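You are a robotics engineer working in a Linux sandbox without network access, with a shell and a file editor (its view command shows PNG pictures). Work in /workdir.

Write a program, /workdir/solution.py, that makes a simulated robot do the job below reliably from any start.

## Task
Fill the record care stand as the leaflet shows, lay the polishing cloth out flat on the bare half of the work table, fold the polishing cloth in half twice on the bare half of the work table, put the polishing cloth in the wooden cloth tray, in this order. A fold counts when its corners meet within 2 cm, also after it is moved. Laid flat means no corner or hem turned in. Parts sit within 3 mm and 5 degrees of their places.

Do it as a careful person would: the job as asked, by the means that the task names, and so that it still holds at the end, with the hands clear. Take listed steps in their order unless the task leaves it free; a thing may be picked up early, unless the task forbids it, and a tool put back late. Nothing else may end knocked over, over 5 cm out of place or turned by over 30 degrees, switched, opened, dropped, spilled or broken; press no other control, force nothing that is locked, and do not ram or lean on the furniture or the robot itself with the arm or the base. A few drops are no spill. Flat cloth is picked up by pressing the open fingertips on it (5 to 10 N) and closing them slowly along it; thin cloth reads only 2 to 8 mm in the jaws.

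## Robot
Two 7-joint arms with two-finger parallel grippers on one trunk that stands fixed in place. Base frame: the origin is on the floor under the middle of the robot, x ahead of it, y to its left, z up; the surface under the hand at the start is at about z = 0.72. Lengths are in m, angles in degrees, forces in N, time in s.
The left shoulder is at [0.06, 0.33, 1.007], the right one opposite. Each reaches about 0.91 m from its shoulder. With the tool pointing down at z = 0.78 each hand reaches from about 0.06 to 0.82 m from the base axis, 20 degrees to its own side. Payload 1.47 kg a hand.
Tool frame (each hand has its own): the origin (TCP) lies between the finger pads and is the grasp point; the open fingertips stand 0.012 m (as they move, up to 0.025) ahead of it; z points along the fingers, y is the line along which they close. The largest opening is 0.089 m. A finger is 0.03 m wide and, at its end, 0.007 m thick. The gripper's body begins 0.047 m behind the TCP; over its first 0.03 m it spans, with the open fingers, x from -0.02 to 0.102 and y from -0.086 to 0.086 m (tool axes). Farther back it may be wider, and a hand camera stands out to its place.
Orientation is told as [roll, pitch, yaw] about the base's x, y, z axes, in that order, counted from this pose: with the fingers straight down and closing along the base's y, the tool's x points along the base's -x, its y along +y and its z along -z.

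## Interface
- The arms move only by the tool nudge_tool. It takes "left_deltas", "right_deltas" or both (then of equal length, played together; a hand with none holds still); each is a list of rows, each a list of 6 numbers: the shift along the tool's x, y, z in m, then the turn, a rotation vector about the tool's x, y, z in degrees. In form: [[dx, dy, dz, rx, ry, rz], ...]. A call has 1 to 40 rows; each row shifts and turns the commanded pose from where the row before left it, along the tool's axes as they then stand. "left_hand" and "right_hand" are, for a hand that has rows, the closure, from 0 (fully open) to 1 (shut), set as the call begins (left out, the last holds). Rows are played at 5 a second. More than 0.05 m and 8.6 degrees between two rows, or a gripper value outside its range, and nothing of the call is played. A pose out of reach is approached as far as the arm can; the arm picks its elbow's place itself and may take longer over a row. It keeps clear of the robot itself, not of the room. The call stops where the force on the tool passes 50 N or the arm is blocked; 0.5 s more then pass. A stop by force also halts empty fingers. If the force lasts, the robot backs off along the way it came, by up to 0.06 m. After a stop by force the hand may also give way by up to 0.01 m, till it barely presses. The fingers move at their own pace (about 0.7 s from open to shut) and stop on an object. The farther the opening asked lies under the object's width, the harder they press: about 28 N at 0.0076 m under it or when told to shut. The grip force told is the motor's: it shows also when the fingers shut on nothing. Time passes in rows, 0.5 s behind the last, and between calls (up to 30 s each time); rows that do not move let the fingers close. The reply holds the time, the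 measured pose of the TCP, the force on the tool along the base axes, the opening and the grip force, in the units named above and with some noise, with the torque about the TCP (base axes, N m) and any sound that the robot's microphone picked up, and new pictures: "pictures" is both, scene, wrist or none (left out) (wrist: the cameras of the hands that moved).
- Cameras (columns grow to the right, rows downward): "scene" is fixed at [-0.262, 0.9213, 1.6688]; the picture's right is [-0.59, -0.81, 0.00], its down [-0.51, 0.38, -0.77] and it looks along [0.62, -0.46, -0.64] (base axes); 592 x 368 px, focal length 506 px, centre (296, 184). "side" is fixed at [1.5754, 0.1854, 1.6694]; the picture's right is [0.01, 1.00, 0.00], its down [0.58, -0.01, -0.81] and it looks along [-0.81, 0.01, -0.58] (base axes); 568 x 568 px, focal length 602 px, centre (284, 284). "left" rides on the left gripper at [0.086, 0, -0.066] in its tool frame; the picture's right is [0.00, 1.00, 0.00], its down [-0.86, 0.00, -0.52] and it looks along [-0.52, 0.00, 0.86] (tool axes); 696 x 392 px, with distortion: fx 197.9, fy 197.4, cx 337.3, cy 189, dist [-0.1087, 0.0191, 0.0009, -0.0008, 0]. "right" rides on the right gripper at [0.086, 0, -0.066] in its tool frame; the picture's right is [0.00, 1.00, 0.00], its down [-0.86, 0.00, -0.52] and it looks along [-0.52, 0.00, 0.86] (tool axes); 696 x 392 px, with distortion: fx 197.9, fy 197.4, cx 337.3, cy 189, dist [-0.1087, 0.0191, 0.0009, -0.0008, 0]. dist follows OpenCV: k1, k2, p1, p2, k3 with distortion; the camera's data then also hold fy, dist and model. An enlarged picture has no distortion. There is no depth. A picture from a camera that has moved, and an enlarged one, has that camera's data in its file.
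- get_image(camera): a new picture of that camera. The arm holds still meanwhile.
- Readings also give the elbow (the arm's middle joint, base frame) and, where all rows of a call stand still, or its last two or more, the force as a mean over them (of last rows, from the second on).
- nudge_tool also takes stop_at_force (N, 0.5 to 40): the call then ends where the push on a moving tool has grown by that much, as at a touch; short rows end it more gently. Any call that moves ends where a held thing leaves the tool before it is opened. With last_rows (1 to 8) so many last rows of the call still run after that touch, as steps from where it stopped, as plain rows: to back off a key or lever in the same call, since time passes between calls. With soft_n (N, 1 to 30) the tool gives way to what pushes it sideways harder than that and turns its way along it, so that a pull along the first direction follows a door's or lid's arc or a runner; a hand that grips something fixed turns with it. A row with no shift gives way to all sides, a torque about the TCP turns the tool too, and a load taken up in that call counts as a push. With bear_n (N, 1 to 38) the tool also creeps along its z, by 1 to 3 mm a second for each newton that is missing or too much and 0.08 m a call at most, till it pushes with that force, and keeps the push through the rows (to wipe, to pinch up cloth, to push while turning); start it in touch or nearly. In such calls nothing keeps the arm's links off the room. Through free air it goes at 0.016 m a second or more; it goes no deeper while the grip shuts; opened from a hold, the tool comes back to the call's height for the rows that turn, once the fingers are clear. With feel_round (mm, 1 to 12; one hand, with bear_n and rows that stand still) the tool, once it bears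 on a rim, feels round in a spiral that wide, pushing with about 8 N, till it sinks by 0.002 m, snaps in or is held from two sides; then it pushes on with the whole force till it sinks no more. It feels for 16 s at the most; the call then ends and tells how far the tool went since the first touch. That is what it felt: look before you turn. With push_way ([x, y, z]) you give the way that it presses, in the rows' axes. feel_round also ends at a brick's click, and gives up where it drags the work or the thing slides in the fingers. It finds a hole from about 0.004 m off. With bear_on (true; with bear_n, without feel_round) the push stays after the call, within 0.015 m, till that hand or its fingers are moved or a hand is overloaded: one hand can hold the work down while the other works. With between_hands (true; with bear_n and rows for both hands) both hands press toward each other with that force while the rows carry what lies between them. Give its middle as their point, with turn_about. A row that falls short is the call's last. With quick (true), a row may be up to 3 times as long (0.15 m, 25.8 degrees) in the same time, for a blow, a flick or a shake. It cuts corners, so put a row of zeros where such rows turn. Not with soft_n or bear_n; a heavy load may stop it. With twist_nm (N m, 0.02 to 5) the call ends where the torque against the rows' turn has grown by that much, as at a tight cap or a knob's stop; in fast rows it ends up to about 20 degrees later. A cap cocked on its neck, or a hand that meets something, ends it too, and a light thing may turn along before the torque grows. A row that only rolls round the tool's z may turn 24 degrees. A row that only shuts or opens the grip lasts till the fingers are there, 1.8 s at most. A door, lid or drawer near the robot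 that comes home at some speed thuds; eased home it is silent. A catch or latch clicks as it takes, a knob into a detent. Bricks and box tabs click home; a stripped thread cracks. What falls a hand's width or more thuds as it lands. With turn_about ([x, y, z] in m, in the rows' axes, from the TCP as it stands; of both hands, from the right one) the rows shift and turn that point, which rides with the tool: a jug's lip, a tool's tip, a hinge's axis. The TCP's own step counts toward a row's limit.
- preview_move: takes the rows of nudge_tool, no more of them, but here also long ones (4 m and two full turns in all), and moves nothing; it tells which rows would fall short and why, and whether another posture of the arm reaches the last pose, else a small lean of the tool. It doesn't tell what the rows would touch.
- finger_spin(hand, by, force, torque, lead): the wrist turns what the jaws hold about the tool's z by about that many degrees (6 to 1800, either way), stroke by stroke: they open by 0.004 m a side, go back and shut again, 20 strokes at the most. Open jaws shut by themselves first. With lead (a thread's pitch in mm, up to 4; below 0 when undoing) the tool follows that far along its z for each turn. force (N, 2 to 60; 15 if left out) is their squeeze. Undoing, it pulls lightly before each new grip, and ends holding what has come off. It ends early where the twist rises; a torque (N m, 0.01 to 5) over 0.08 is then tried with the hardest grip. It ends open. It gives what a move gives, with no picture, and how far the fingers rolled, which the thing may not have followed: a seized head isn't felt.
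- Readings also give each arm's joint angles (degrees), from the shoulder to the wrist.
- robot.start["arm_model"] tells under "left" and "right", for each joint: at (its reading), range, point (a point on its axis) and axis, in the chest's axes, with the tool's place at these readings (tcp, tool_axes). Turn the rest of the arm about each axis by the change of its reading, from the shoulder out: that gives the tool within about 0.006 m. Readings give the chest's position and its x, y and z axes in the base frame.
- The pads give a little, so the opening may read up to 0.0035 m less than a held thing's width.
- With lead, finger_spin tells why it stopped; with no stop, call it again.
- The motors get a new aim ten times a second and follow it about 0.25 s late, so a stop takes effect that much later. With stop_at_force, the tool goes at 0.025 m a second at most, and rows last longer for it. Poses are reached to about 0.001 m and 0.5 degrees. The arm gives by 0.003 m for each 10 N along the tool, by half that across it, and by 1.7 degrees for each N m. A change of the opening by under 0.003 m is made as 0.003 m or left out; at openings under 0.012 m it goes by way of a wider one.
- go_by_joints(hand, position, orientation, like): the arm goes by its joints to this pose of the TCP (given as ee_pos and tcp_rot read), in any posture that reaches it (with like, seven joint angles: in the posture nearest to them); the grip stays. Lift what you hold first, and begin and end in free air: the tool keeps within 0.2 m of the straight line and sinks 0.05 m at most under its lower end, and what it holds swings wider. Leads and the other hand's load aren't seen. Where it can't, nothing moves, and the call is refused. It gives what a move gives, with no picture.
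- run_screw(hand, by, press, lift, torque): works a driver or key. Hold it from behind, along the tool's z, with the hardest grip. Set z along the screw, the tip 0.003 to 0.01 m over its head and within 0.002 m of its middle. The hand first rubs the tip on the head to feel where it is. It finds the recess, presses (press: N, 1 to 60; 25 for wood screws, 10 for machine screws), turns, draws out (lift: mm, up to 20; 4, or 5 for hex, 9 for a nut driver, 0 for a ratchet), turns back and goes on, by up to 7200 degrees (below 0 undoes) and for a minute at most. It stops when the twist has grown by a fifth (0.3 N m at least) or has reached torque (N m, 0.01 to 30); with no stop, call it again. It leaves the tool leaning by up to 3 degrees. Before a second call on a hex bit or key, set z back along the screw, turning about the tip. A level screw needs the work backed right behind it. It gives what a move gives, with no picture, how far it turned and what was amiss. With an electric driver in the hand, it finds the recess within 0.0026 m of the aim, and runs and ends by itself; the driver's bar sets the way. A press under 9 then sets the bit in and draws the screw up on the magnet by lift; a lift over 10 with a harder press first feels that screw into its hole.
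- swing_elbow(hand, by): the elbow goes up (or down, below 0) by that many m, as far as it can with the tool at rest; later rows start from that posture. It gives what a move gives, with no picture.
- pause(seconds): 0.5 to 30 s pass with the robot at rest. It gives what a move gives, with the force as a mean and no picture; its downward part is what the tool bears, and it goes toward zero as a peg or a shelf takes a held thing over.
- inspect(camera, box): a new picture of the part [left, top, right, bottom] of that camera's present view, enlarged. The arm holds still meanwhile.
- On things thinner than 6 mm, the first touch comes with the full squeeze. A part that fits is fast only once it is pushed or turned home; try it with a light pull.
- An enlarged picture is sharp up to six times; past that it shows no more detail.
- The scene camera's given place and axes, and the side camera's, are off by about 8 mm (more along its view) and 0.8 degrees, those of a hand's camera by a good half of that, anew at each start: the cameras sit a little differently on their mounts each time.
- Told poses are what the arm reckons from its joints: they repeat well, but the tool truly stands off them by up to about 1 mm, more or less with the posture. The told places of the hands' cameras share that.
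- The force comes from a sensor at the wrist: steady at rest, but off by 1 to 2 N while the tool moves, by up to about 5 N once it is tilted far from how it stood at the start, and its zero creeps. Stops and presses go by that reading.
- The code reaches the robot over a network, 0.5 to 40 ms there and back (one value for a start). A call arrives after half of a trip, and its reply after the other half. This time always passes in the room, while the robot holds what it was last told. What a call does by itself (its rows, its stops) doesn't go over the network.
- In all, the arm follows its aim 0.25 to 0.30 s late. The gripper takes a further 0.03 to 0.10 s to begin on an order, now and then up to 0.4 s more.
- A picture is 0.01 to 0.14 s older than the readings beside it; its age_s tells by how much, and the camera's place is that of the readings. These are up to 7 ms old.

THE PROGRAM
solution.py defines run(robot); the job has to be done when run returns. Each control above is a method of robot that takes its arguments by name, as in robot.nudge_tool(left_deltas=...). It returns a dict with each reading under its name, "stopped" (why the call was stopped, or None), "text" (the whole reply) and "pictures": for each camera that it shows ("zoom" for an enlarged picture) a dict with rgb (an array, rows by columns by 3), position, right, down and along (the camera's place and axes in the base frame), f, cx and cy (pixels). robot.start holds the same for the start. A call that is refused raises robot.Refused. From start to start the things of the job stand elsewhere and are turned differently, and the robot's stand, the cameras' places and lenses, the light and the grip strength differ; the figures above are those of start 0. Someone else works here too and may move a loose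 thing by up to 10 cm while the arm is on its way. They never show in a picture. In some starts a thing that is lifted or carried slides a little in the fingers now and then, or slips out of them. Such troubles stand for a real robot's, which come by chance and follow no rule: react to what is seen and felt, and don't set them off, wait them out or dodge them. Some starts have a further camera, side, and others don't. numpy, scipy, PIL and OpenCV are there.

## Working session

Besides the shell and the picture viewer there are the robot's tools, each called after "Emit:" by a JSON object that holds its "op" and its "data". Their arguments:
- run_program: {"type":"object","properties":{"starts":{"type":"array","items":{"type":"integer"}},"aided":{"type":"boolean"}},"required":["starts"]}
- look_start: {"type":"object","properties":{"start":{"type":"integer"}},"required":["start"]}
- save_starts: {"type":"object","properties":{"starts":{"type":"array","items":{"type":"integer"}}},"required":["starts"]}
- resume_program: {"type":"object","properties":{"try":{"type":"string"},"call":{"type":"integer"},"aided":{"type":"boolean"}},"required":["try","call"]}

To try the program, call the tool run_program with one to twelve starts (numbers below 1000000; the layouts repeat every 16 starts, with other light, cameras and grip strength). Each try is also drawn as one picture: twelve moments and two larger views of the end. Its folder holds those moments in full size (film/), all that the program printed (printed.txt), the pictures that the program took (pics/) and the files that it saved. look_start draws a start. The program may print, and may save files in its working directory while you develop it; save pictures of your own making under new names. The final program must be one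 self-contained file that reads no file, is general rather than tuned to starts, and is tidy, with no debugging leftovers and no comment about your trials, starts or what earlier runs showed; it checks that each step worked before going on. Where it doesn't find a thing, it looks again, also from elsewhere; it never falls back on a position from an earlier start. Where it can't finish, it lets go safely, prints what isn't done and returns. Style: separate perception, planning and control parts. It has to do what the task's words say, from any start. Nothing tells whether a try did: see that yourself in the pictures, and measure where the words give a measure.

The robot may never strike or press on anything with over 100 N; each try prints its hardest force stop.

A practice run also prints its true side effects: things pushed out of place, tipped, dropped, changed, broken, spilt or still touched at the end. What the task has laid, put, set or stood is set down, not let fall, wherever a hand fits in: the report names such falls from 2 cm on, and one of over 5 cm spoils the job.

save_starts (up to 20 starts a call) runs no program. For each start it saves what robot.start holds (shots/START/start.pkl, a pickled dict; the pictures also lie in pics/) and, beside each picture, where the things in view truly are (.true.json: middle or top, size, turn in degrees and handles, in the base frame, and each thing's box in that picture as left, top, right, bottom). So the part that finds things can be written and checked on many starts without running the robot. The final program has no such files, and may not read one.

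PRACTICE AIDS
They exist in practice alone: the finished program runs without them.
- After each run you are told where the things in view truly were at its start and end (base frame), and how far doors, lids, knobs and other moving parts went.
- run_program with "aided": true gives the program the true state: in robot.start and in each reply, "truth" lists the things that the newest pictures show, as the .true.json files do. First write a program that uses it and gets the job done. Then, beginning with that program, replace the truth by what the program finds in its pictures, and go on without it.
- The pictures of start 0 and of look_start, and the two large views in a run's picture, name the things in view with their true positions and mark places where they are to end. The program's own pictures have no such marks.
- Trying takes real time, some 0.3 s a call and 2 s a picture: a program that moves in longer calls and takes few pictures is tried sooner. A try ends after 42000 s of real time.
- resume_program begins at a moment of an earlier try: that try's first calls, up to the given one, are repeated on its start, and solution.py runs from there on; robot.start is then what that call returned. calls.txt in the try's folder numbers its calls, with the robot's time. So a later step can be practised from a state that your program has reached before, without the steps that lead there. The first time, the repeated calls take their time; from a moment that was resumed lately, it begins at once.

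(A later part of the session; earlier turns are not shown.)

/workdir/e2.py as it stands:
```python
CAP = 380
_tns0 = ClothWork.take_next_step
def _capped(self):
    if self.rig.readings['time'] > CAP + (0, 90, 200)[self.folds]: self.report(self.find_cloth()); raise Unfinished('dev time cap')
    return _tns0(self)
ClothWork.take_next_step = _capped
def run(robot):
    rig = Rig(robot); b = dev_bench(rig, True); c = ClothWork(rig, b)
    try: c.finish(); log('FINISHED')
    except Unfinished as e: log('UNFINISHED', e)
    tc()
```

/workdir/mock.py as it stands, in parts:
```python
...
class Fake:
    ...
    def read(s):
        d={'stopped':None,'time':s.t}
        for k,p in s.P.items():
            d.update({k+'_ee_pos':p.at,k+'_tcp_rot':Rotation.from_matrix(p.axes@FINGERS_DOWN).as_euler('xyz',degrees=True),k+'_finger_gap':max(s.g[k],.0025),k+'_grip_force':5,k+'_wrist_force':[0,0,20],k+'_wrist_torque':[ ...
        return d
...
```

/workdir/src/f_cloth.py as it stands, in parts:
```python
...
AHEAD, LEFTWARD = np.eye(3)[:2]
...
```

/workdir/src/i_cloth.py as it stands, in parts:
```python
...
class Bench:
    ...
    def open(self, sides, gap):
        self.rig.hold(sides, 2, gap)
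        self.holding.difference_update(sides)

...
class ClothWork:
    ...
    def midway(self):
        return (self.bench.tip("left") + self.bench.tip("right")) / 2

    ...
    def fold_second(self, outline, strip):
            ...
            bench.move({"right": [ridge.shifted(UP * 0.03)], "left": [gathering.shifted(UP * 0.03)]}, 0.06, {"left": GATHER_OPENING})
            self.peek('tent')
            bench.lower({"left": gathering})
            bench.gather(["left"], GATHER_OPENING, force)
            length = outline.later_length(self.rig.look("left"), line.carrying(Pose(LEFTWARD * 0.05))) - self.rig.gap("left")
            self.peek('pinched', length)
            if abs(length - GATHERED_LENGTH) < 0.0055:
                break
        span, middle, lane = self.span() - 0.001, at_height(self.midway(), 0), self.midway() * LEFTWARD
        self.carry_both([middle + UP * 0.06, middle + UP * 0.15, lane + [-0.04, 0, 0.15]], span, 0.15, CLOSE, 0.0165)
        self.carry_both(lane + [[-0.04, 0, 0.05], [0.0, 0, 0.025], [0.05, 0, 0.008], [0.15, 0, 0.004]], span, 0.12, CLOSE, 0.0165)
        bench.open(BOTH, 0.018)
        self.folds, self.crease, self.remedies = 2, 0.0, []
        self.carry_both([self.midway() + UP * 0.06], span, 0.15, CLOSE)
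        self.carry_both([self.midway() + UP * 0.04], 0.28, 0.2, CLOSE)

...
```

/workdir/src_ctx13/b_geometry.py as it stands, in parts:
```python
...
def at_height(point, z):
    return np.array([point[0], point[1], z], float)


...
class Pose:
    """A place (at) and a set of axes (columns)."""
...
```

```bash
cd /workdir && cat src/f_cloth.py && cat src/z_run.py && cat dbg.py && cat xq.py
```

```text
# ======================================================================================
# Planning: where to pinch the cloth and how to lead it
# ======================================================================================

HALF = CLOTH_SIDE / 2
AHEAD, LEFTWARD = np.eye(3)[:2]
CORNERS = np.array([[-1, -1, 0], [1, -1, 0], [1, 1, 0], [-1, 1, 0]], float)
HEM_INSET = 0.052
SIDE_INSET = 0.028
CREASE_OPENING = 0.046
GATHER_OPENING = 0.06
GATHERED_LENGTH = 0.2425
EDGE_OPENING = 0.034
PINCH_FORCE = 10
FLAT_WITHIN = 0.0105
SIZES = ((CLOTH_SIDE, CLOTH_SIDE), (HALF, CLOTH_SIDE), (HALF, HALF))

# Stances are the yaws of hands that work side by side: with their cameras inward, both to the right, or outward.
WIDE = {"left": 90, "right": -90}
NARROW = {"left": 90, "right": 90}
CLOSE = {"left": -90, "right": 90}
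LEAST_SPANS = ((WIDE, 0.257), (NARROW, 0.207))


def fingertips(pose, gap=0.0):
    return pose.at + fingertip_reach(gap) * pose.axes[:, 2]


def tip_pose(side, tip, axes):
    """The pose of the tool that has its shut fingertips at tip, leaning as much as the arm needs."""
    for _ in range(2):
        axes = within_reach(side, Pose(tip - fingertip_reach(0.0) * axes[:, 2], axes)).axes
    return Pose(tip - fingertip_reach(0.0) * axes[:, 2], axes)


def pinch_pose(side, point, closing, opening, turn=100, obstacles=()):
    """The pose that has both open fingertips level at a point, closing along a heading, or None.
    Of the two ways round, it takes the one whose wrist is turned nearest to turn."""
    skin = hand_shape(opening).skin(0.015)
    for lean in range(0, 21, 2):
        tip = point + UP * 0.015 * np.sin(np.radians(lean))
        leaning = [tool_axes(0, pitch, yaw) for pitch in (-lean, lean) for yaw in (closing - 90, closing + 90)]
        poses = [Pose(tip - fingertip_reach(opening) * axes[:, 2], axes) for axes in leaning]
        for pose in sorted(poses, key=lambda pose: abs(wrist_turn(side, pose) - turn)):
            if (all(reachable(side, pose.shifted(UP * rise), MOST_TURN) for rise in (0, 0.05))
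                    and (clearances(pose.world(skin), obstacles) > 0.012).all()):
                return pose
    return None


def press_pose(side, frame, point):
    """The pose that has the shut fingertips at a point of the frame, leaning about its y so that their whole width bears."""
    for lean in range(41):
        axes = turned(LEFTWARD * -np.radians(lean)) @ tool_axes(0, 0, WIDE[side])
        pose = frame.carrying(Pose(point + UP * 0.007 * np.sin(np.radians(lean)) - fingertip_reach(0.0) * axes[:, 2], axes))
        if stretch(side, pose) < ARM_LENGTH - 0.008:
            break
    return pose


def upright(side, pose, tip):
    """Axes with the fingers straight down and as near to the pose's yaw as the wrist allows at tip."""
    turn = wrist_turn(side, pose) + SIDES[side] * wrapped(heading(pose.at - SHOULDERS[side]) - heading(tip - SHOULDERS[side]))
    return tool_axes(0, 0, yaw_for(side, tip, np.clip(turn, 15, MOST_TURN)))


def side_gaps(outline, oblong, size, corner_margin=0.02):
    """For the near, right, far and left side of an oblong, how far points along it lie outside the outline."""
    corners = oblong.world(CORNERS * [*size, 0] / 2)
    gaps = []
    for a, b in zip(np.roll(corners, 1, axis=0), corners):
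        gaps.append(outline.gap(np.linspace(a + corner_margin * unit(b - a), b - corner_margin * unit(b - a), 40)))
    return np.array(gaps)


def open_side(outline, facing):
    """A straight side that faces about along a heading and is long enough for both hands: a frame on it with x inward,
    and the room that there is along it for two pinches. None if there is no such side."""
    side, length = outline.straight_side(facing)
    places = np.arange(0.019 - length / 2, length / 2 - 0.019, 0.001)
    pads = [side.world([[HEM_INSET + x, place, 0] for x in (-0.027, 0.027)]) for place in places]
    places = places[[outline.gap(pair).max() < -0.01 for pair in pads]]
    if length > 0.34 or len(places) < 1000 * LEAST_SPANS[-1][1] or np.abs(places).max() < length / 2 - 0.03:
        return None
    return side.carrying(Pose(LEFTWARD * (places[0] + places[-1]) / 2)), np.ptp(places)


def open_sides(outline):
    """The frames of all open sides, beginning with the one that takes least turning to bring near."""
    return [found[0] for found in (open_side(outline, facing) for facing in (180, 90, -90, 0)) if found]


def paired_pinches(frame, line, span, stance):
    """Poses for both hands that pinch across a line so far apart, or None. line is its middle, with y along it."""
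    poses, line = {}, frame.carrying(line)
    for side, sign in SIDES.items():
        wish = line.carrying(Pose(sign * span / 2 * LEFTWARD, tool_axes(0, 0, stance[side])))
        poses[side] = pinch_pose(side, wish.at, heading(line.axes[:, 0]), CREASE_OPENING, wrist_turn(side, wish))
        if not poses[side] or np.linalg.norm(wish.turn_to(poses[side])) > 45 or frame.local(wish.at)[0] < 0.042:
            return None
    return poses


def hem_pinches(frame, outline):
    """Poses for both hands that pinch the near side by its ends, and their stance; or None."""
    found = open_side(outline, 180)
    if not found or abs(heading(found[0].axes[:, 0])) > 32:
        return None
    side, room = found
    stance, least = next((choice for choice in LEAST_SPANS if choice[1] <= room), LEAST_SPANS[-1])
    poses = paired_pinches(frame, side.carrying(Pose(AHEAD * HEM_INSET)), max(room - 0.018, least), stance)
    return poses and (poses, stance)


def close_pinch(side, line, place, opening):
    """The pose of a hand that pinches across a line close beside the other hand, at a place along the line's y."""
    axes = tool_axes(0, 0, CLOSE[side])
    return line.carrying(Pose(place * LEFTWARD - fingertip_reach(opening) * axes[:, 2], axes))


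def crease_pinch(packet):
    """The right hand's pose for taking the folded cloth by the middle of its last crease: one fingertip bears on
    the cloth just behind the crease, which lifts it, and the other is rolled down to the table before it."""
    axes = turned(LEFTWARD * np.radians(4)) @ tool_axes(0, 0, -90)
    tip = np.array([HALF / 2 - 0.023 + EDGE_OPENING / 2, 0, 0.002])
    return packet.carrying(Pose(tip - fingertip_reach(EDGE_OPENING) * axes[:, 2], axes))


def faults(outline, square):
    """For each of the square's CORNERS, how far the outline strays from it or from the sides next to it."""
    sides = side_gaps(outline, square, SIZES[0])
    sides = np.maximum(sides + 0.002, -sides - 0.001)
    beside = np.maximum(sides[:, 20:].max(axis=1), np.roll(sides[:, :20].max(axis=1), -1))
    return np.maximum(outline.gap(square.world(CORNERS * HALF)), beside)


def faulty_sides(outline, square):
    """Frames, with x inward, on the square's sides where a hem or a corner may be turned in, the likeliest first."""
    wrong = faults(outline, square)
    gaps = np.median(side_gaps(outline, square, SIZES[0]), axis=1)
    doubts = np.maximum(wrong, np.roll(wrong, 1)) / 2 + np.maximum(gaps + np.roll(gaps, 2), 0) + [0.008, 0, -0.002, 0]
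    sides = [square.carrying(Pose(np.zeros(3), about_up(90 * k))).carrying(Pose(-HALF * AHEAD)) for k in range(4)]
    return [sides[k] for k in np.argsort(-doubts) if doubts[k] > 0.0045]


def find_folded(outline, folds, facing):
    """The pose of the cloth if the outline shows it neatly folded so many times, or None. Its x points to the last
    crease, which lies about along the heading facing."""
    oblong = fit_oblong(outline, SIZES[folds], facing)
    sides = side_gaps(outline, oblong, SIZES[folds])
    excess = -(np.median(sides[:2], axis=1) + np.median(sides[2:], axis=1))
    return oblong if np.abs(sides).max() < 0.012 and excess.max() < 0.011 else None


def lies_in_tray(outline, tray):
    """Whether the outline is that of the twice folded cloth and lies within the walls of the tray at this pose."""
    packet = fit_oblong(outline, SIZES[2], heading(tray.axes[:, 0]))
    return (np.abs(tray.local(outline.points)[:, :2]).max() < TRAY_ROOM / 2 + 0.003
            and np.abs(side_gaps(outline, packet, SIZES[2])).max() < 0.018)


def lies_at(pose, goal, distance, angle):
    return apart(pose.at, goal.at) < distance and np.linalg.norm(pose.turn_to(goal)) < angle


def grip_pose(side, grip, opening, obstacles):
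    """A pose for pinching at a grip, closing as nearly along its x as the arm can, or None."""
    for swerve in (0, 15, -15, 30, -30, 45, -45, 60, -60, 75, -75, 90):
        pose = pinch_pose(side, grip.at, heading(grip.axes[:, 0]) + swerve, opening, obstacles=obstacles)
        if pose is not None:
            return pose
    return None


def has_footing(points, tray):
    """How far each point lies within the places where fingers can stand: off the tray's rim and the table's edge."""
    points = np.atleast_2d(points)
    off_rim = np.abs(np.abs(tray.local(points)[:, :2]).max(axis=1) - TRAY_ROOM / 2)
    return np.minimum(off_rim - 0.03, points[:, 0] - 0.018)


def middle_grip(outline, tray):
    """The grip that lies deepest in the outline."""
    points = outline.middle + outline.plan.cells[::4, ::4].reshape(-1, 3)
    return Pose(points[np.minimum(-outline.gap(points), has_footing(points, tray)).argmax()])


def tip_grips(outline, tray, way):
    """Grips by the outline's tips, each with the fingers' opening, beginning with the tip that lies farthest in one way."""
    grips, corners = [], outline.corners()
    for point, inward, angle in sorted(outline.spikes(), key=lambda spike: -spike[0] @ way):
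        corner = next((corner for corner in corners if apart(corner.at, point) < 0.02), None)
        depth, opening = (0.025, 0.03) if corner is None else (0.038, 0.038)
        if corner is not None:
            point, inward = corner.at, unit(corner.axes[:, 0] + corner.axes[:, 1])
        for more in (0.0, 0.012):
            grip = Pose(point + (depth + more) * inward, about_up(heading(inward) + 90))
            if angle < 125 and has_footing(grip.at, tray)[0] > 0:
                grips.append((grip, opening + more))
    return grips


def shoulder_grip(outline, held, asides):
    """A grip far from the held point, and far aside from the line to the cloth's end, which is its diagonal.
    There it is near to a corner that shares a hem with the held one. asides are the angles from that line to choose from."""
    held = at_height(held, 0)
    diagonal = heading(max(outline.points - held, key=np.linalg.norm))
    pads = [[x * (CREASE_OPENING / 2 + 0.004), y, 0] for x in (-1, 0, 1) for y in (0, 0.013)]
    places = itertools.product(np.arange(0.18, 0.291, 0.005), asides)
    for distance, aside in sorted(places, key=lambda place: -150 * place[0] - abs(place[1])):
        grip = Pose(held, about_up(diagonal + aside - 90)).carrying(Pose(LEFTWARD * distance))
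        if outline.gap(grip.world(pads)).max() < -0.007 and grip.world(pads)[:, 0].min() > 0.008:
            return grip
    return None
def run(robot):
    rig = Rig(robot)
    rig.move({"right": [RESTING["right"]]})
    rig.take_posture("left", *PARKED["left"])
    stand = StandWork(rig)
    stand.fill()
    bench = Bench(rig, stand.board)
    bench.survey()
    ClothWork(rig, bench).finish()
    bench.rest(*BOTH)


# ---- development logging (not part of the final file) ----
import time as _time, pickle as _pickle, traceback as _tb
np.set_printoptions(precision=1, suppress=True, linewidth=200)
_T0 = _time.time(); _LOG = []; _N = [0]; _RIG = [None]; _TRUTH = {}; _LAST = ['']
def log(*a):
    with open('log.txt', 'a') as f: print('%5.1f' % (_RIG[0].readings['time'] if _RIG[0] else 0), *a, file=f)
def _draw(view, bs, name):
    im = view.rgb[..., ::-1].astype(np.uint8).copy()
    for b in bs:
        m = EdgeMatches(view, b, [o for o in bs if o is not b], 0.001)
        for u, w in zip(view.project(b.world(m.points)), m.weights): cv2.circle(im, tuple(int(x) for x in np.round(u)), 1, (0, 255, 0) if w > .3 else (255, 0, 255), -1)
    cv2.imwrite('d%03d_%s.png' % (_N[0], name), im)
_call = Rig.call
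def _logged(self, control, **a):
    if __import__('os').path.exists('/workdir/STOPFILE') or __import__('os').path.exists('STOPFILE'): raise RuntimeError('stopped by hand')
    _RIG[0] = self; r = _call(self, control, **a); _N[0] += 1
    t = r.get('truth')
    if t: _TRUTH.update({x['name']: x for x in (t['things'] if isinstance(t, dict) else t)})
    if control == 'inspect':
        _pickle.dump((r['pictures']['zoom'], a['camera'], self.cameras[a['camera']].mount, self.cameras[a['camera']].gains, {s: (self.pose(s).at, self.pose(s).axes, self.gap(s)) for s in SIDES}, dict(_TRUTH)), open('v%03d.pkl' % _N[0], 'wb'))
        log('#%d look' % _N[0], a['camera'])
    else:
        sides = [s for s in SIDES if s + '_deltas' in a or a.get('hand') == s]
        log('#%d' % _N[0], control[:5], len(a.get('left_deltas') or a.get('right_deltas') or []), {k: (round(v, 2) if isinstance(v, float) else v) for k, v in a.items() if 'deltas' not in k and k != 'push_way'} or '',
            *['%s %s %s gap %.1f g%.0f F%s' % (s[0], self.pose(s).at * 1000, np.array(self.readings[s + '_tcp_rot']), self.gap(s) * 1000, self.readings[s + '_grip_force'], self.force(s)) for s in sides], ('STOP ' + r['stopped'][:60]) if r.get('stopped') else '')
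        _LAST[0] = r.get('text', '')
        if 'feel_round' in a or 'sound' in r and r['sound']: log('   ', r['text'][:300].replace('\n', ' '), r.get('sound'))
    return r
Rig.call = _logged
_move = Rig.move
def _moved(self, *a, **k):
    r = _move(self, *a, **k)
    if r and 'fell short' in r: log('   SHORT', _LAST[0][:260].replace('\n', ' '), self.readings['left_joint angles'], self.readings['right_joint angles'])
    return r
Rig.move = _moved
def _wrap(cls, name, after=None):
    f = getattr(cls, name)
    def g(self, *a, **k):
        name in ('recheck', 'search') or log('>', name, *[x.name for x in a if isinstance(x, Part)])
        try: r = f(self, *a, **k)
        except Setback as e: log('< SETBACK', name, e); raise
        if after: after(self, r, *a)
        return r
    setattr(cls, name, g)
def _err(name, body):
    t = _TRUTH.get(name)
    return (body.middle - t['centre']) * 1000 if t else None
def _after_stand(self, r):
    log('mount', self.rig.cameras['left'].mount * 1000, 'stand', _err('record care stand', self.stand), round(self.stand.yaw, 2))
_wrap(StandWork, 'find_stand', _after_stand)
for _n in ('find_part', 'pick', 'insert', 'put_in', 'back_off'): _wrap(StandWork, _n)
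_wrap(StandWork, 'recheck', lambda self, r, part, body, *a: log('  recheck', None if r is None else ((r.at - body.at) * 1000, _err(part.name, r))))
_wrap(StandWork, 'search', lambda self, r, parts, views: log('  search', [p.name.split()[-1] + ':' + ('seated' if p in self.seated else str(_err(p.name, self.loose[p])) if p in self.loose else 'LOST') for p in parts]))
_ns = StandWork.note_slide
def _note_slide(self, view):
    load = self.load; was = load.as_seen; e = self.seat(load.part).put(self.rig.pose(self.side).carrying(was)); seen, merit = self.seen_in_hand(view, e, self.things())
    _ns(self, view)
    log('  slide', 'TAKEN' if load.as_seen is not was else '', (seen.at - was.at) * 1000, was.turn_to(seen), 'ev0 %.2f unmoved %.2f fit %.2f' % (load.merit, evidence(view, e, self.things()), merit), 'stand ev %.2f' % evidence(view, fit(self.stand, view, [e, *self.other_parts()]), [e, *self.other_parts()]))
StandWork.note_slide = _note_slide
for _n in ('loosen', 'settle', 'bring_near', 'turn_over', 'take_by', 'lay_out', 'spread_by', 'lay_by_near_hem', 'comb_out', 'pull_in', 'smooth', 'fold_first', 'fold_second', 'shift', 'put_away'):
    if hasattr(ClothWork, _n): _wrap(ClothWork, _n)
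_run = run
def run(robot):
    try: _run(robot)
    except Exception: log(_tb.format_exc()); print(_tb.format_exc()[-200:])
    log('done real %.0f' % (_time.time() - _T0))
# ---- cloth experiment helpers (dev only) ----
def dev_bench(rig, fresh=True):
    f = '/workdir/cache/bench%d.pkl' % START
    if fresh:
        rig.move({"right": [RESTING['right']]})
        rig.take_posture("left", *PARKED["left"])
        sw = StandWork(rig); sw.search = lambda *a: True; sw.find_stand()
        b = Bench(rig, sw.board); b.survey()
        _pk.dump((b.board.at, b.board.axes, b.frame.at, b.frame.axes, b.tray.at, b.tray.axes, b.width, rig.cameras['left'].mount, rig.cameras['left'].gains), open(f, 'wb'))
        t = _TRUTH.get('wooden cloth tray') or _TRUTH.get('tray')
        log('bench', (b.frame.at - b.board.at) * 1000, round(heading(b.frame.axes[:, 0]), 2), 'w %.3f' % b.width, 'tray', t and ((b.tray.at - (t.get('top') or t['centre'])) * 1000, b.tray.yaw - t['yaw'] - 90))
    else:
        d = _pk.load(open(f, 'rb')); b = Bench(rig, Body(BOARD, d[0], d[1])); b.frame = Pose(d[2], d[3]); b.tray = Body(TRAY, d[4], d[5]); b.width = d[6]
        rig.cameras['left'].mount, rig.cameras['left'].gains = d[7:9]
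    _BENCH[0] = b
    return b
_BENCH = [None]
_sv = Bench.survey
def _sv2(b):
    _sv(b); _BENCH[0] = b; rig = b.rig
    _pk.dump((b.board.at, b.board.axes, b.frame.at, b.frame.axes, b.tray.at, b.tray.axes, b.width, rig.cameras['left'].mount, rig.cameras['left'].gains), open('/workdir/cache/bench%d.pkl' % START, 'wb'))
    log('  bench', b.frame.at * 1000, round(heading(b.frame.axes[:, 0]), 2), 'w %.3f' % b.width)
Bench.survey = _sv2
def tc():
    c = _TRUTH.get('polishing cloth')
    if not c: return None
    k = _BENCH[0].frame.local(np.array(c['own_corners']))
    log('  TRUE', (k * 1000).round().astype(int).tolist(), 'open', c['lies_open'], 'top %.0f' % (c['top_z'] * 1000 - 720), 'sides', (np.linalg.norm(k - np.roll(k, 1, 0), axis=1) * 1000).round(), 'MEET %.0f' % (1000 * np.linalg.norm(k[:, None] - k, axis=2).max()))
    return k
def planpic(view, o, name, polys=(), dots=()):
    im = o.plan.of(view, view.rgb)[..., ::-1].astype(np.uint8)[::-1, ::-1].copy(); n = len(im) - 1
    U = lambda p: tuple(n - int(round(x)) for x in ((np.asarray(p) - o.middle - o.plan.cells[0, 0]) / o.plan.step)[1::-1])
    for p in o.points[::4]: cv2.circle(im, U(p), 0, (255, 0, 255), -1)
    for poly in polys: cv2.polylines(im, [np.array([U(p) for p in poly])], True, (0, 0, 255), 1)
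    for p in dots: cv2.drawMarker(im, U(p), (255, 255, 0), cv2.MARKER_CROSS, 9)
    k = tc()
    for i, p in enumerate([] if k is None else k): cv2.circle(im, U(p), 3, (255, 0, 0), 1); cv2.putText(im, str(i), (U(p)[0] + 4, U(p)[1] - 4), 0, .45, (255, 0, 0), 1)
    cv2.imwrite('s%03d_%s.png' % (_N[0], name), im[170:-180, 120:-120])
_VIEW = [None]
_oi = Outline.__init__
def _oi2(self, views, *a, **k): _oi(self, views, *a, **k); self.view = views[0]
Outline.__init__ = _oi2
def _report(self, o):
    size = SIZES[self.folds]; sq = fit_oblong(o, size, self.crease if self.folds else 0)
    cs = sq.world(CORNERS * [*size, 0] / 2); sg = side_gaps(o, sq, size) * 1000
    extra = ('faults', faults(o, sq) * 1000, 'hems', [(lambda r: r and (round(heading(r[0].axes[:, 0])), round(r[1] * 1000)))(open_side(o, e)) for e in (180, 90, -90, 0)], [(n, round(w)) for n, w in self.remedies]) if not self.folds else ('excess', -(np.median(sg[:2], axis=1) + np.median(sg[2:], axis=1)))
    log('  SEEN f%d area %.2f' % (self.folds, o.area / CLOTH_SIDE ** 2), sq.at[:2] * 1000, '%.1f' % heading(sq.axes[:, 0]), 'sides', sg.min(1).round(), sg.max(1).round(), 'corners', (o.gap(cs) * 1000).round(), *extra)
    planpic(o.view, o, 'state', [cs])
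_dis = Outline.disagreement
def _dis2(self, view, *a):
    r = _dis(self, view, *a); log('  DISAGREE %.1f cm2' % (r * 1e4)); return r
Outline.disagreement = _dis2
ClothWork.report = _report
def _note(self, o, g):
    h = open_side(o, 180); log('  NOTE area %.2f' % (o.area / CLOTH_SIDE ** 2), 'hem', h and round(h[1] * 1000), 'grip', g and (g.at[:2] * 1000, round(heading(g.axes[:, 0]))))
    planpic(o.view, o, 'kite', [g.world([[-.023, 0, 0], [.023, 0, 0]])] if g else [])
ClothWork.note = _note

def state(c, size, name, height=0.004):
    o = c.observe(height=height); f = fit_oblong(o, size); sg = side_gaps(o, f, size) * 1000
    log('  SEEN', name, 'area %.2f' % (o.area / CLOTH_SIDE ** 2), f.at[:2] * 1000, '%.1f' % heading(f.axes[:, 0]), 'sides', sg.min(1), sg.max(1))
    planpic(o.view, o, name, [f.world(CORNERS * [*size, 0] / 2)]); k = _BENCH[0].frame.local(np.array(_TRUTH['polishing cloth']['own_corners'])); log('  MEET %.0f' % (1000 * np.linalg.norm(k[:, None] - k, axis=2).max())); return f
def peek(rig, name):
    b = _BENCH[0]; snap(rig, 'side' if 'side' in rig.lenses else 'scene', b.frame.world([[x, y, z] for x in (0.05, 0.3) for y in ((-0.13, 0.13) if name == 'hang' else (-0.45, -0.05)) for z in (0, .17 if name == 'hang' else .05)]), name)
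    tc()
def _peek(self, name, v=0):
    log('  GAPS', name, [(round(self.rig.gap(s) * 1000, 1), round(self.rig.grip(s))) for s in BOTH], 'LEN %.0f' % (v * 1000) if v else '')
    if name in ('pinched', 'taken'): jaws(self.rig, name, ['left' if name == 'pinched' else 'right'])
    if name in ('top', 'stretched'): snap(self.rig, 'side' if 'side' in self.rig.lenses else 'scene', self.bench.frame.world([[x, y, z] for x in (0.05, 0.2) for y in (-0.2, 0.2) for z in (0, .42)]), name); tc()
ClothWork.peek = _peek
def jaws(rig, name, sides=BOTH):
    for s in sides: snap(rig, s, rig.pose(s).world([[x, y, z] for x in (0, 0.03) for y in (-0.05, 0.05) for z in (-0.015, 0.07)]), name + '_' + s)
    tc()
def zoomat(rig, cam, p, half, name):
    b = _BENCH[0]; snap(rig, cam, b.frame.world(np.array(p) + half * np.array([[x, y, z] for x in (-1, 1) for y in (-1, 1) for z in (0, .5)])), name)
def closeup(rig, side, p, yaw, name, half=0.035, back=0.12, h=0.12):
    b = _BENCH[0]; eye = b.frame.world(np.array(p) - back * about_up(yaw)[:, 0] + UP * h); ax = tool_axes(0, -25, heading(b.frame.axes[:, 0]) + yaw)
    b.travel({side: within_reach(side, Pose(eye - ax @ HAND_CAMERA.at, ax))}, 0.06, {side: 0.0}); zoomat(rig, side, p, half, name)
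```

```bash
cd /workdir && sed -n 168,305p src/i_cloth.py; cat mock.py | head -80
```

```text
        for _ in range(2):
            if self.rig.grip(side) < 15:
                self.rig.hold([side], 1, bear_n=force)
            if self.rig.grip(side) >= 15:
                break
            for gap in (0.014, 0.0):
                self.rig.hold([side], 2, gap, bear_n=force)

    def pinch(self, poses, opening, clear=0.004, outline=None, force=PINCH_FORCE):
        """Pinches the cloth up at each hand's pose and lifts it a little."""
        self.hover(poses, opening, clear, outline)
        self.gather(list(poses), opening, force)
        if list(poses) == ["left"]:
            self.firm_up("left", force)
        self.move({side: [self.rig.pose(side).shifted(UP * 0.025)] for side in poses}, 0.08, rest=0)
        self.check_hold()

    def open(self, sides, gap):
        self.rig.hold(sides, 2, gap)
        self.holding.difference_update(sides)

    def let_go(self, sides, gap=0.04, sweep=(0, 0, 0)):
        """Opens the fingers where they are, sweeps them aside and lifts them out of the cloth."""
        self.open(sides, gap)
        paths = {}
        for side in sides:
            pose = self.rig.pose(side)
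            tip = fingertips(pose) + self.frame.axes @ sweep
            paths[side] = [tip_pose(side, tip, pose.axes), tip_pose(side, tip + UP * 0.06, upright(side, pose, tip))]
        self.move(paths, 0.1, rest=0)

    def put_down(self):
        """Lays whatever the hands hold on the strip, and lets go of it there."""
        if self.holding:
            middle = np.mean([self.tip(side) for side in self.holding], axis=0)
            if middle[2] < 0.04 and middle[0] > 0.03 and abs(middle[1]) < 0.2:
                track = np.array([at_height(middle, 0.012)])
            else:
                track = np.array([at_height(middle, max(middle[2], 0.06)), [0.27, 0, 0.06], [0.27, 0, 0.025]])
            self.lead({side: track + at_height(self.tip(side) - middle, 0) for side in self.holding}, 0.12, rest=1)
            self.let_go(list(self.holding))

    def rest_free_hands(self):
        for side in sorted(set(BOTH) - self.holding, key=lambda side: -self.tip(side)[2]):
            self.rest(side)

    def withdraw(self):
        """Lays down whatever the hands hold and takes them away, as far as that can be done."""
        for step in (self.rest_free_hands, self.put_down, self.rest_free_hands):
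            with contextlib.suppress(Setback):
                step()

    def press(self, points):
        """Presses each hand's shut fingers on the cloth at its point."""
        self.touch({side: press_pose(side, self.frame, np.array(point)) for side, point in points.items()}, 0.0, 4)

    def slide(self, points):
        """Slides each hand that presses on the cloth to its point."""
        self.move({side: [press_pose(side, self.frame, np.array(point))] for side, point in points.items()}, 0.07, rest=1, bear_n=4)

    def lift_off(self, sides):
        self.move({side: [within_reach(side, self.rig.pose(side).shifted(UP * 0.05))] for side in sides}, 0.15, rest=0)

    def shift_cloth(self, start, goal):
        """Presses the left hand's open fingers on the cloth and slides and turns it from one pose to another."""
        turn = wrapped(heading(goal.axes[:, 0]) - heading(start.axes[:, 0]))
        shift = self.frame.world(goal.at) - self.frame.world(start.at)
        pose = pinch_pose("left", self.frame.world(start.at), heading(self.frame.carrying(start).axes[:, 1]), 0.08, 175 - turn / 2)
        if pose is None:
            raise Setback("the cloth is out of reach")
        self.touch({"left": pose}, 0.08, 5)
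        pose = self.rig.pose("left")
        self.rig.move({"left": [Pose(pose.at + shift, about_up(turn) @ pose.axes)]}, 0.07, rest=1, bear_n=5)
        self.lift_off(["left"])


class ClothWork:
    """Lays the cloth flat, folds it twice and puts it in the tray."""

    def __init__(self, rig, bench):
        self.rig = rig
        self.bench = bench
        self.folds = 0
        self.crease = 0.0
        self.is_put = False
        self.remedies = []
        self.setbacks = 0
        self.tangles = 0
        self.tail = -AHEAD

    def observe(self, looks=(0,), middle=BENCH_MIDDLE):
        views = [self.bench.view(look, middle) for look in looks]
        return Outline(views, self.bench.frame, middle + UP * (0.0015 + 0.0025 * self.folds))

    def find_cloth(self):
        """The cloth's outline, on the bare strip or in the tray, from one place after another."""
        middles = [BENCH_MIDDLE, at_height(self.bench.tray_lane().at, TRAY_FLOOR)]
        for look in range(len(BENCH_LOOKS)):
            for middle in middles[::-1] if self.is_put else middles:
                outline = self.observe((look,), middle)
                if outline.area > 0.005:
                    return outline
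        raise Unfinished("the polishing cloth isn't to be seen")

    def carry_both(self, track, span, speed, stance=None, step=0.0):
        """Leads both hands along a track, so far apart along the bench's y, and the right one higher by step."""
        self.bench.carry({"left": np.array(track) + [0, span / 2, 0], "right": np.array(track) + [0, -span / 2, step]},
                         speed, stance)

    def span(self):
        return apart(self.bench.tip("left"), self.bench.tip("right"))

    def midway(self):
        return (self.bench.tip("left") + self.bench.tip("right")) / 2

    # ---- laying flat ----

    def take_by(self, grips, clear, force=PINCH_FORCE):
        """Pinches the cloth with the right hand at one of the grips: the first in reach, or a later one after a setback."""
        bench = self.bench
        choices = ((grip_pose("right", bench.frame.carrying(grip), opening, bench.obstacles()), opening) for grip, opening in grips)
        choices = list(itertools.islice((choice for choice in choices if choice[0]), self.setbacks + 1))
        if not choices:
            self.tangles += 1
            raise Setback("the cloth is out of reach")
        bench.rest("left")
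        bench.pinch({"right": choices[-1][0]}, choices[-1][1], clear, force=force)
        self.peek('first')

    def trail(self, track):
        """Lifts what the right hand holds till it hangs free, and lays it out toward the tray in a long shape."""
        self.bench.carry({"right": [self.bench.tip("right") + UP * 0.08, [0.14, 0.06, 0.40], [0.14, 0.08, 0.40], [0.14, 0.02, 0.34], *track]}, 0.17)

    def lay_out(self):
        """Lays what the right hand holds on the strip, so that its lowest point, which is a corner, lies at the left."""
        self.trail([[0.15, -0.11, 0.1], [0.15, -0.17, 0.012]])
        self.bench.let_go(["right"])
        self.tail = LEFTWARD
# dry run of the cloth moves against a kinematic mock
from oc import *
class Fake:
    def __init__(s):
        s.P={k:Pose(v.at,v.axes) for k,v in RESTING.items()}; s.g={'left':.08,'right':.08}; s.t=0; s.worst={}; s.tag=''; s.start={**s.read(),'pictures':{}}
    def read(s):
        d={'stopped':None,'time':s.t}
        for k,p in s.P.items():
            d.update({k+'_ee_pos':p.at,k+'_tcp_rot':Rotation.from_matrix(p.axes@FINGERS_DOWN).as_euler('xyz',degrees=True),k+'_finger_gap':max(s.g[k],.0025),k+'_grip_force':5,k+'_wrist_force':[0,0,20],k+'_wrist_torque':[0,0,0]})
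        return d
    def nudge_tool(s,**a):
        n=len(a.get('left_deltas') or a.get('right_deltas')); s.t+=n*.2+.5; assert 1<=n<=40
        for i in range(n):
            for k in s.P:
                if k+'_hand' in a: s.g[k]=(1-a[k+'_hand'])*WIDEST_GAP
                if k+'_deltas' in a:
                    r=np.array(a[k+'_deltas'][i]); assert np.linalg.norm(r[:3])<=.05 and np.linalg.norm(r[3:])<=8.6,(r,s.tag)
                    p=s.P[k]=s.P[k].carrying(Pose(r[:3],turned(np.radians(r[3:])))); w=s.worst.setdefault(s.tag,[0,999,0,0,9])
                    w[:4]=max(w[0],stretch(k,p)),min(w[1],wrist_turn(k,p)),max(w[2],wrist_turn(k,p)),max(w[3],np.degrees(np.arccos(-p.axes[2,2]-1e-9)))
            w[4]=min(w[4],Body(hand_shape(s.g['right']),s.P['right'].at,s.P['right'].axes).distance(s.P['left'].world(hand_shape(s.g['left']).skin(.02))).min()) if np.linalg.norm(s.P['left'].at-s.P['right'].at)<.35 else w[4]
        return s.read()
def make(edge,y):
    f=Fake(); rig=Rig(f); rig.look=lambda *a:None
    b=Bench(rig,Body(BOARD,[edge+.195,y,.72],np.eye(3))); b.frame=Pose([edge,y-.33,.72]); b.tray=Body(TRAY,b.frame.world([.13,-.36,0]),np.eye(3))
    c=ClothWork(rig,b); b.bear=lambda sides,force:rig.hold(sides,2); c.report=c.peek=c.note=lambda *a:None; return f,b,c
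Outline.disagreement=lambda *a:0
Outline.later_length=lambda *a:0
if __name__=='__main__':
    O={k:load('082',*k) for k in [(18,178),(29,175)]}; O.update({k:load('083',*k) for k in [(13,18),(13,34),(13,50),(3,56),(3,153),(18,104),(18,123)]})
    for lay in [(.47,.48),(.47,.38),(.32,.38),(.32,.53)]:
        f,b,c=make(*lay); seq=[]
        def obs(looks=(0,),middle=BENCH_MIDDLE):
            for l in looks: b.view(l,middle)
            return O[seq.pop(0)]
        c.observe=obs; sq=fit_oblong(O[18,178],SIZES[0]); print(lay)
        def go(tag,fn):
            f.tag=tag; t=f.t
            try: fn()
            except Setback as e: print('  SETBACK',e); b.withdraw()
            w=f.worst[tag]; t=f.t-t; t0=f.t; f.tag=tag+'L'; b.view(0,BENCH_MIDDLE); w2=f.worst[f.tag]
            print('  %-8s %3.0fs stretch %.3f turn %3.0f..%3.0f lean %2.0f room %3.0f | look %2.0fs room %3.0f'%(tag,t,*w[:4],w[4]*1000,f.t-t0,w2[4]*1000))
        seq[:]=[(13,18),(13,34),(13,50)]; go('spread',lambda:c.spread(O[13,18])); print(seq)
        go('loosen',lambda:c.loosen(O[3,153]))
        for k in [(3,56),(18,123),(18,104),(13,50)]:
            h=hem_pinches(b.frame,O[k])
            if h: go('near%d'%k[1],lambda:c.lay_by_near_hem(*h))
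            else: go('bring%d'%k[1],lambda:c.bring_near(O[k],open_sides(O[k])[0]))
        for i,sd in enumerate(open_sides(O[18,123])): go('bringS%d'%i,lambda:c.bring_near(O[18,123],sd))
        go('smooth',lambda:c.smooth(O[18,178],sq))
        go('over',lambda:c.turn_over(*hem_pinches(b.frame,O[18,178])))
        go('fold1',lambda:c.fold_first(O[18,178],sq))
        go('shift',lambda:c.shift(Pose([.08,0,0]),Pose([HALF+.018,-.04,0],about_up(-90))))
        go('fold2',lambda:c.fold_second(O[18,178],Pose([HALF+.018,-.04,0],about_up(-90))))
        go('settle',lambda:c.settle(O[18,178],Pose([.095,-.04,0])))
        go('shift2',lambda:c.shift(Pose([.13,-.04,0]),b.tray_lane().carrying(Pose([-(TRAY_ROOM+HALF)/2-.04,0,0]))))
        go('away',lambda:c.put_away(O[18,178],b.tray_lane().carrying(Pose([-(TRAY_ROOM+HALF)/2-.04,0,0]))))
```

```bash
cd /workdir && python - <<'E'
import re
p='src/i_cloth.py'; s=open(p).read()
s=s.replace("at_height(self.midway(), 0), self.midway() * LEFTWARD","at_height(self.midway(), 0), -0.095 * LEFTWARD")
open(p,'w').write(s)
p='mock.py'; s=open(p).read()
s=s.replace("Pose([.095,-.04,0])","Pose([.088,-.095,0])")
open(p,'w').write(s)
E
python build.py xp.py xq.py e2.py && python mock.py 2>&1 | grep -E "^\(|fold2|settle"; ls STOPFILE 2>/dev/null
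```

```text
2431 lines
(0.47, 0.48)
  fold2     65s stretch 0.629 turn  20..311 lean  3 room  -1 | look  9s room 160
  settle    21s stretch 0.632 turn  19..136 lean  4 room 9000 | look  4s room 9000
(0.47, 0.38)
  fold2     66s stretch 0.630 turn  29..310 lean  3 room  -1 | look  9s room 160
  settle    22s stretch 0.621 turn  27..128 lean  4 room 9000 | look  4s room 9000
(0.32, 0.38)
  fold2     66s stretch 0.521 turn  36..325 lean  3 room  -1 | look  9s room 160
  settle    21s stretch 0.514 turn  35..142 lean  4 room 9000 | look  4s room 9000
(0.32, 0.53)
  fold2     65s stretch 0.548 turn  20..330 lean  3 room  -1 | look  9s room 160
  settle    21s stretch 0.552 turn  18..153 lean  4 room 9000 | look  4s room 9000
```

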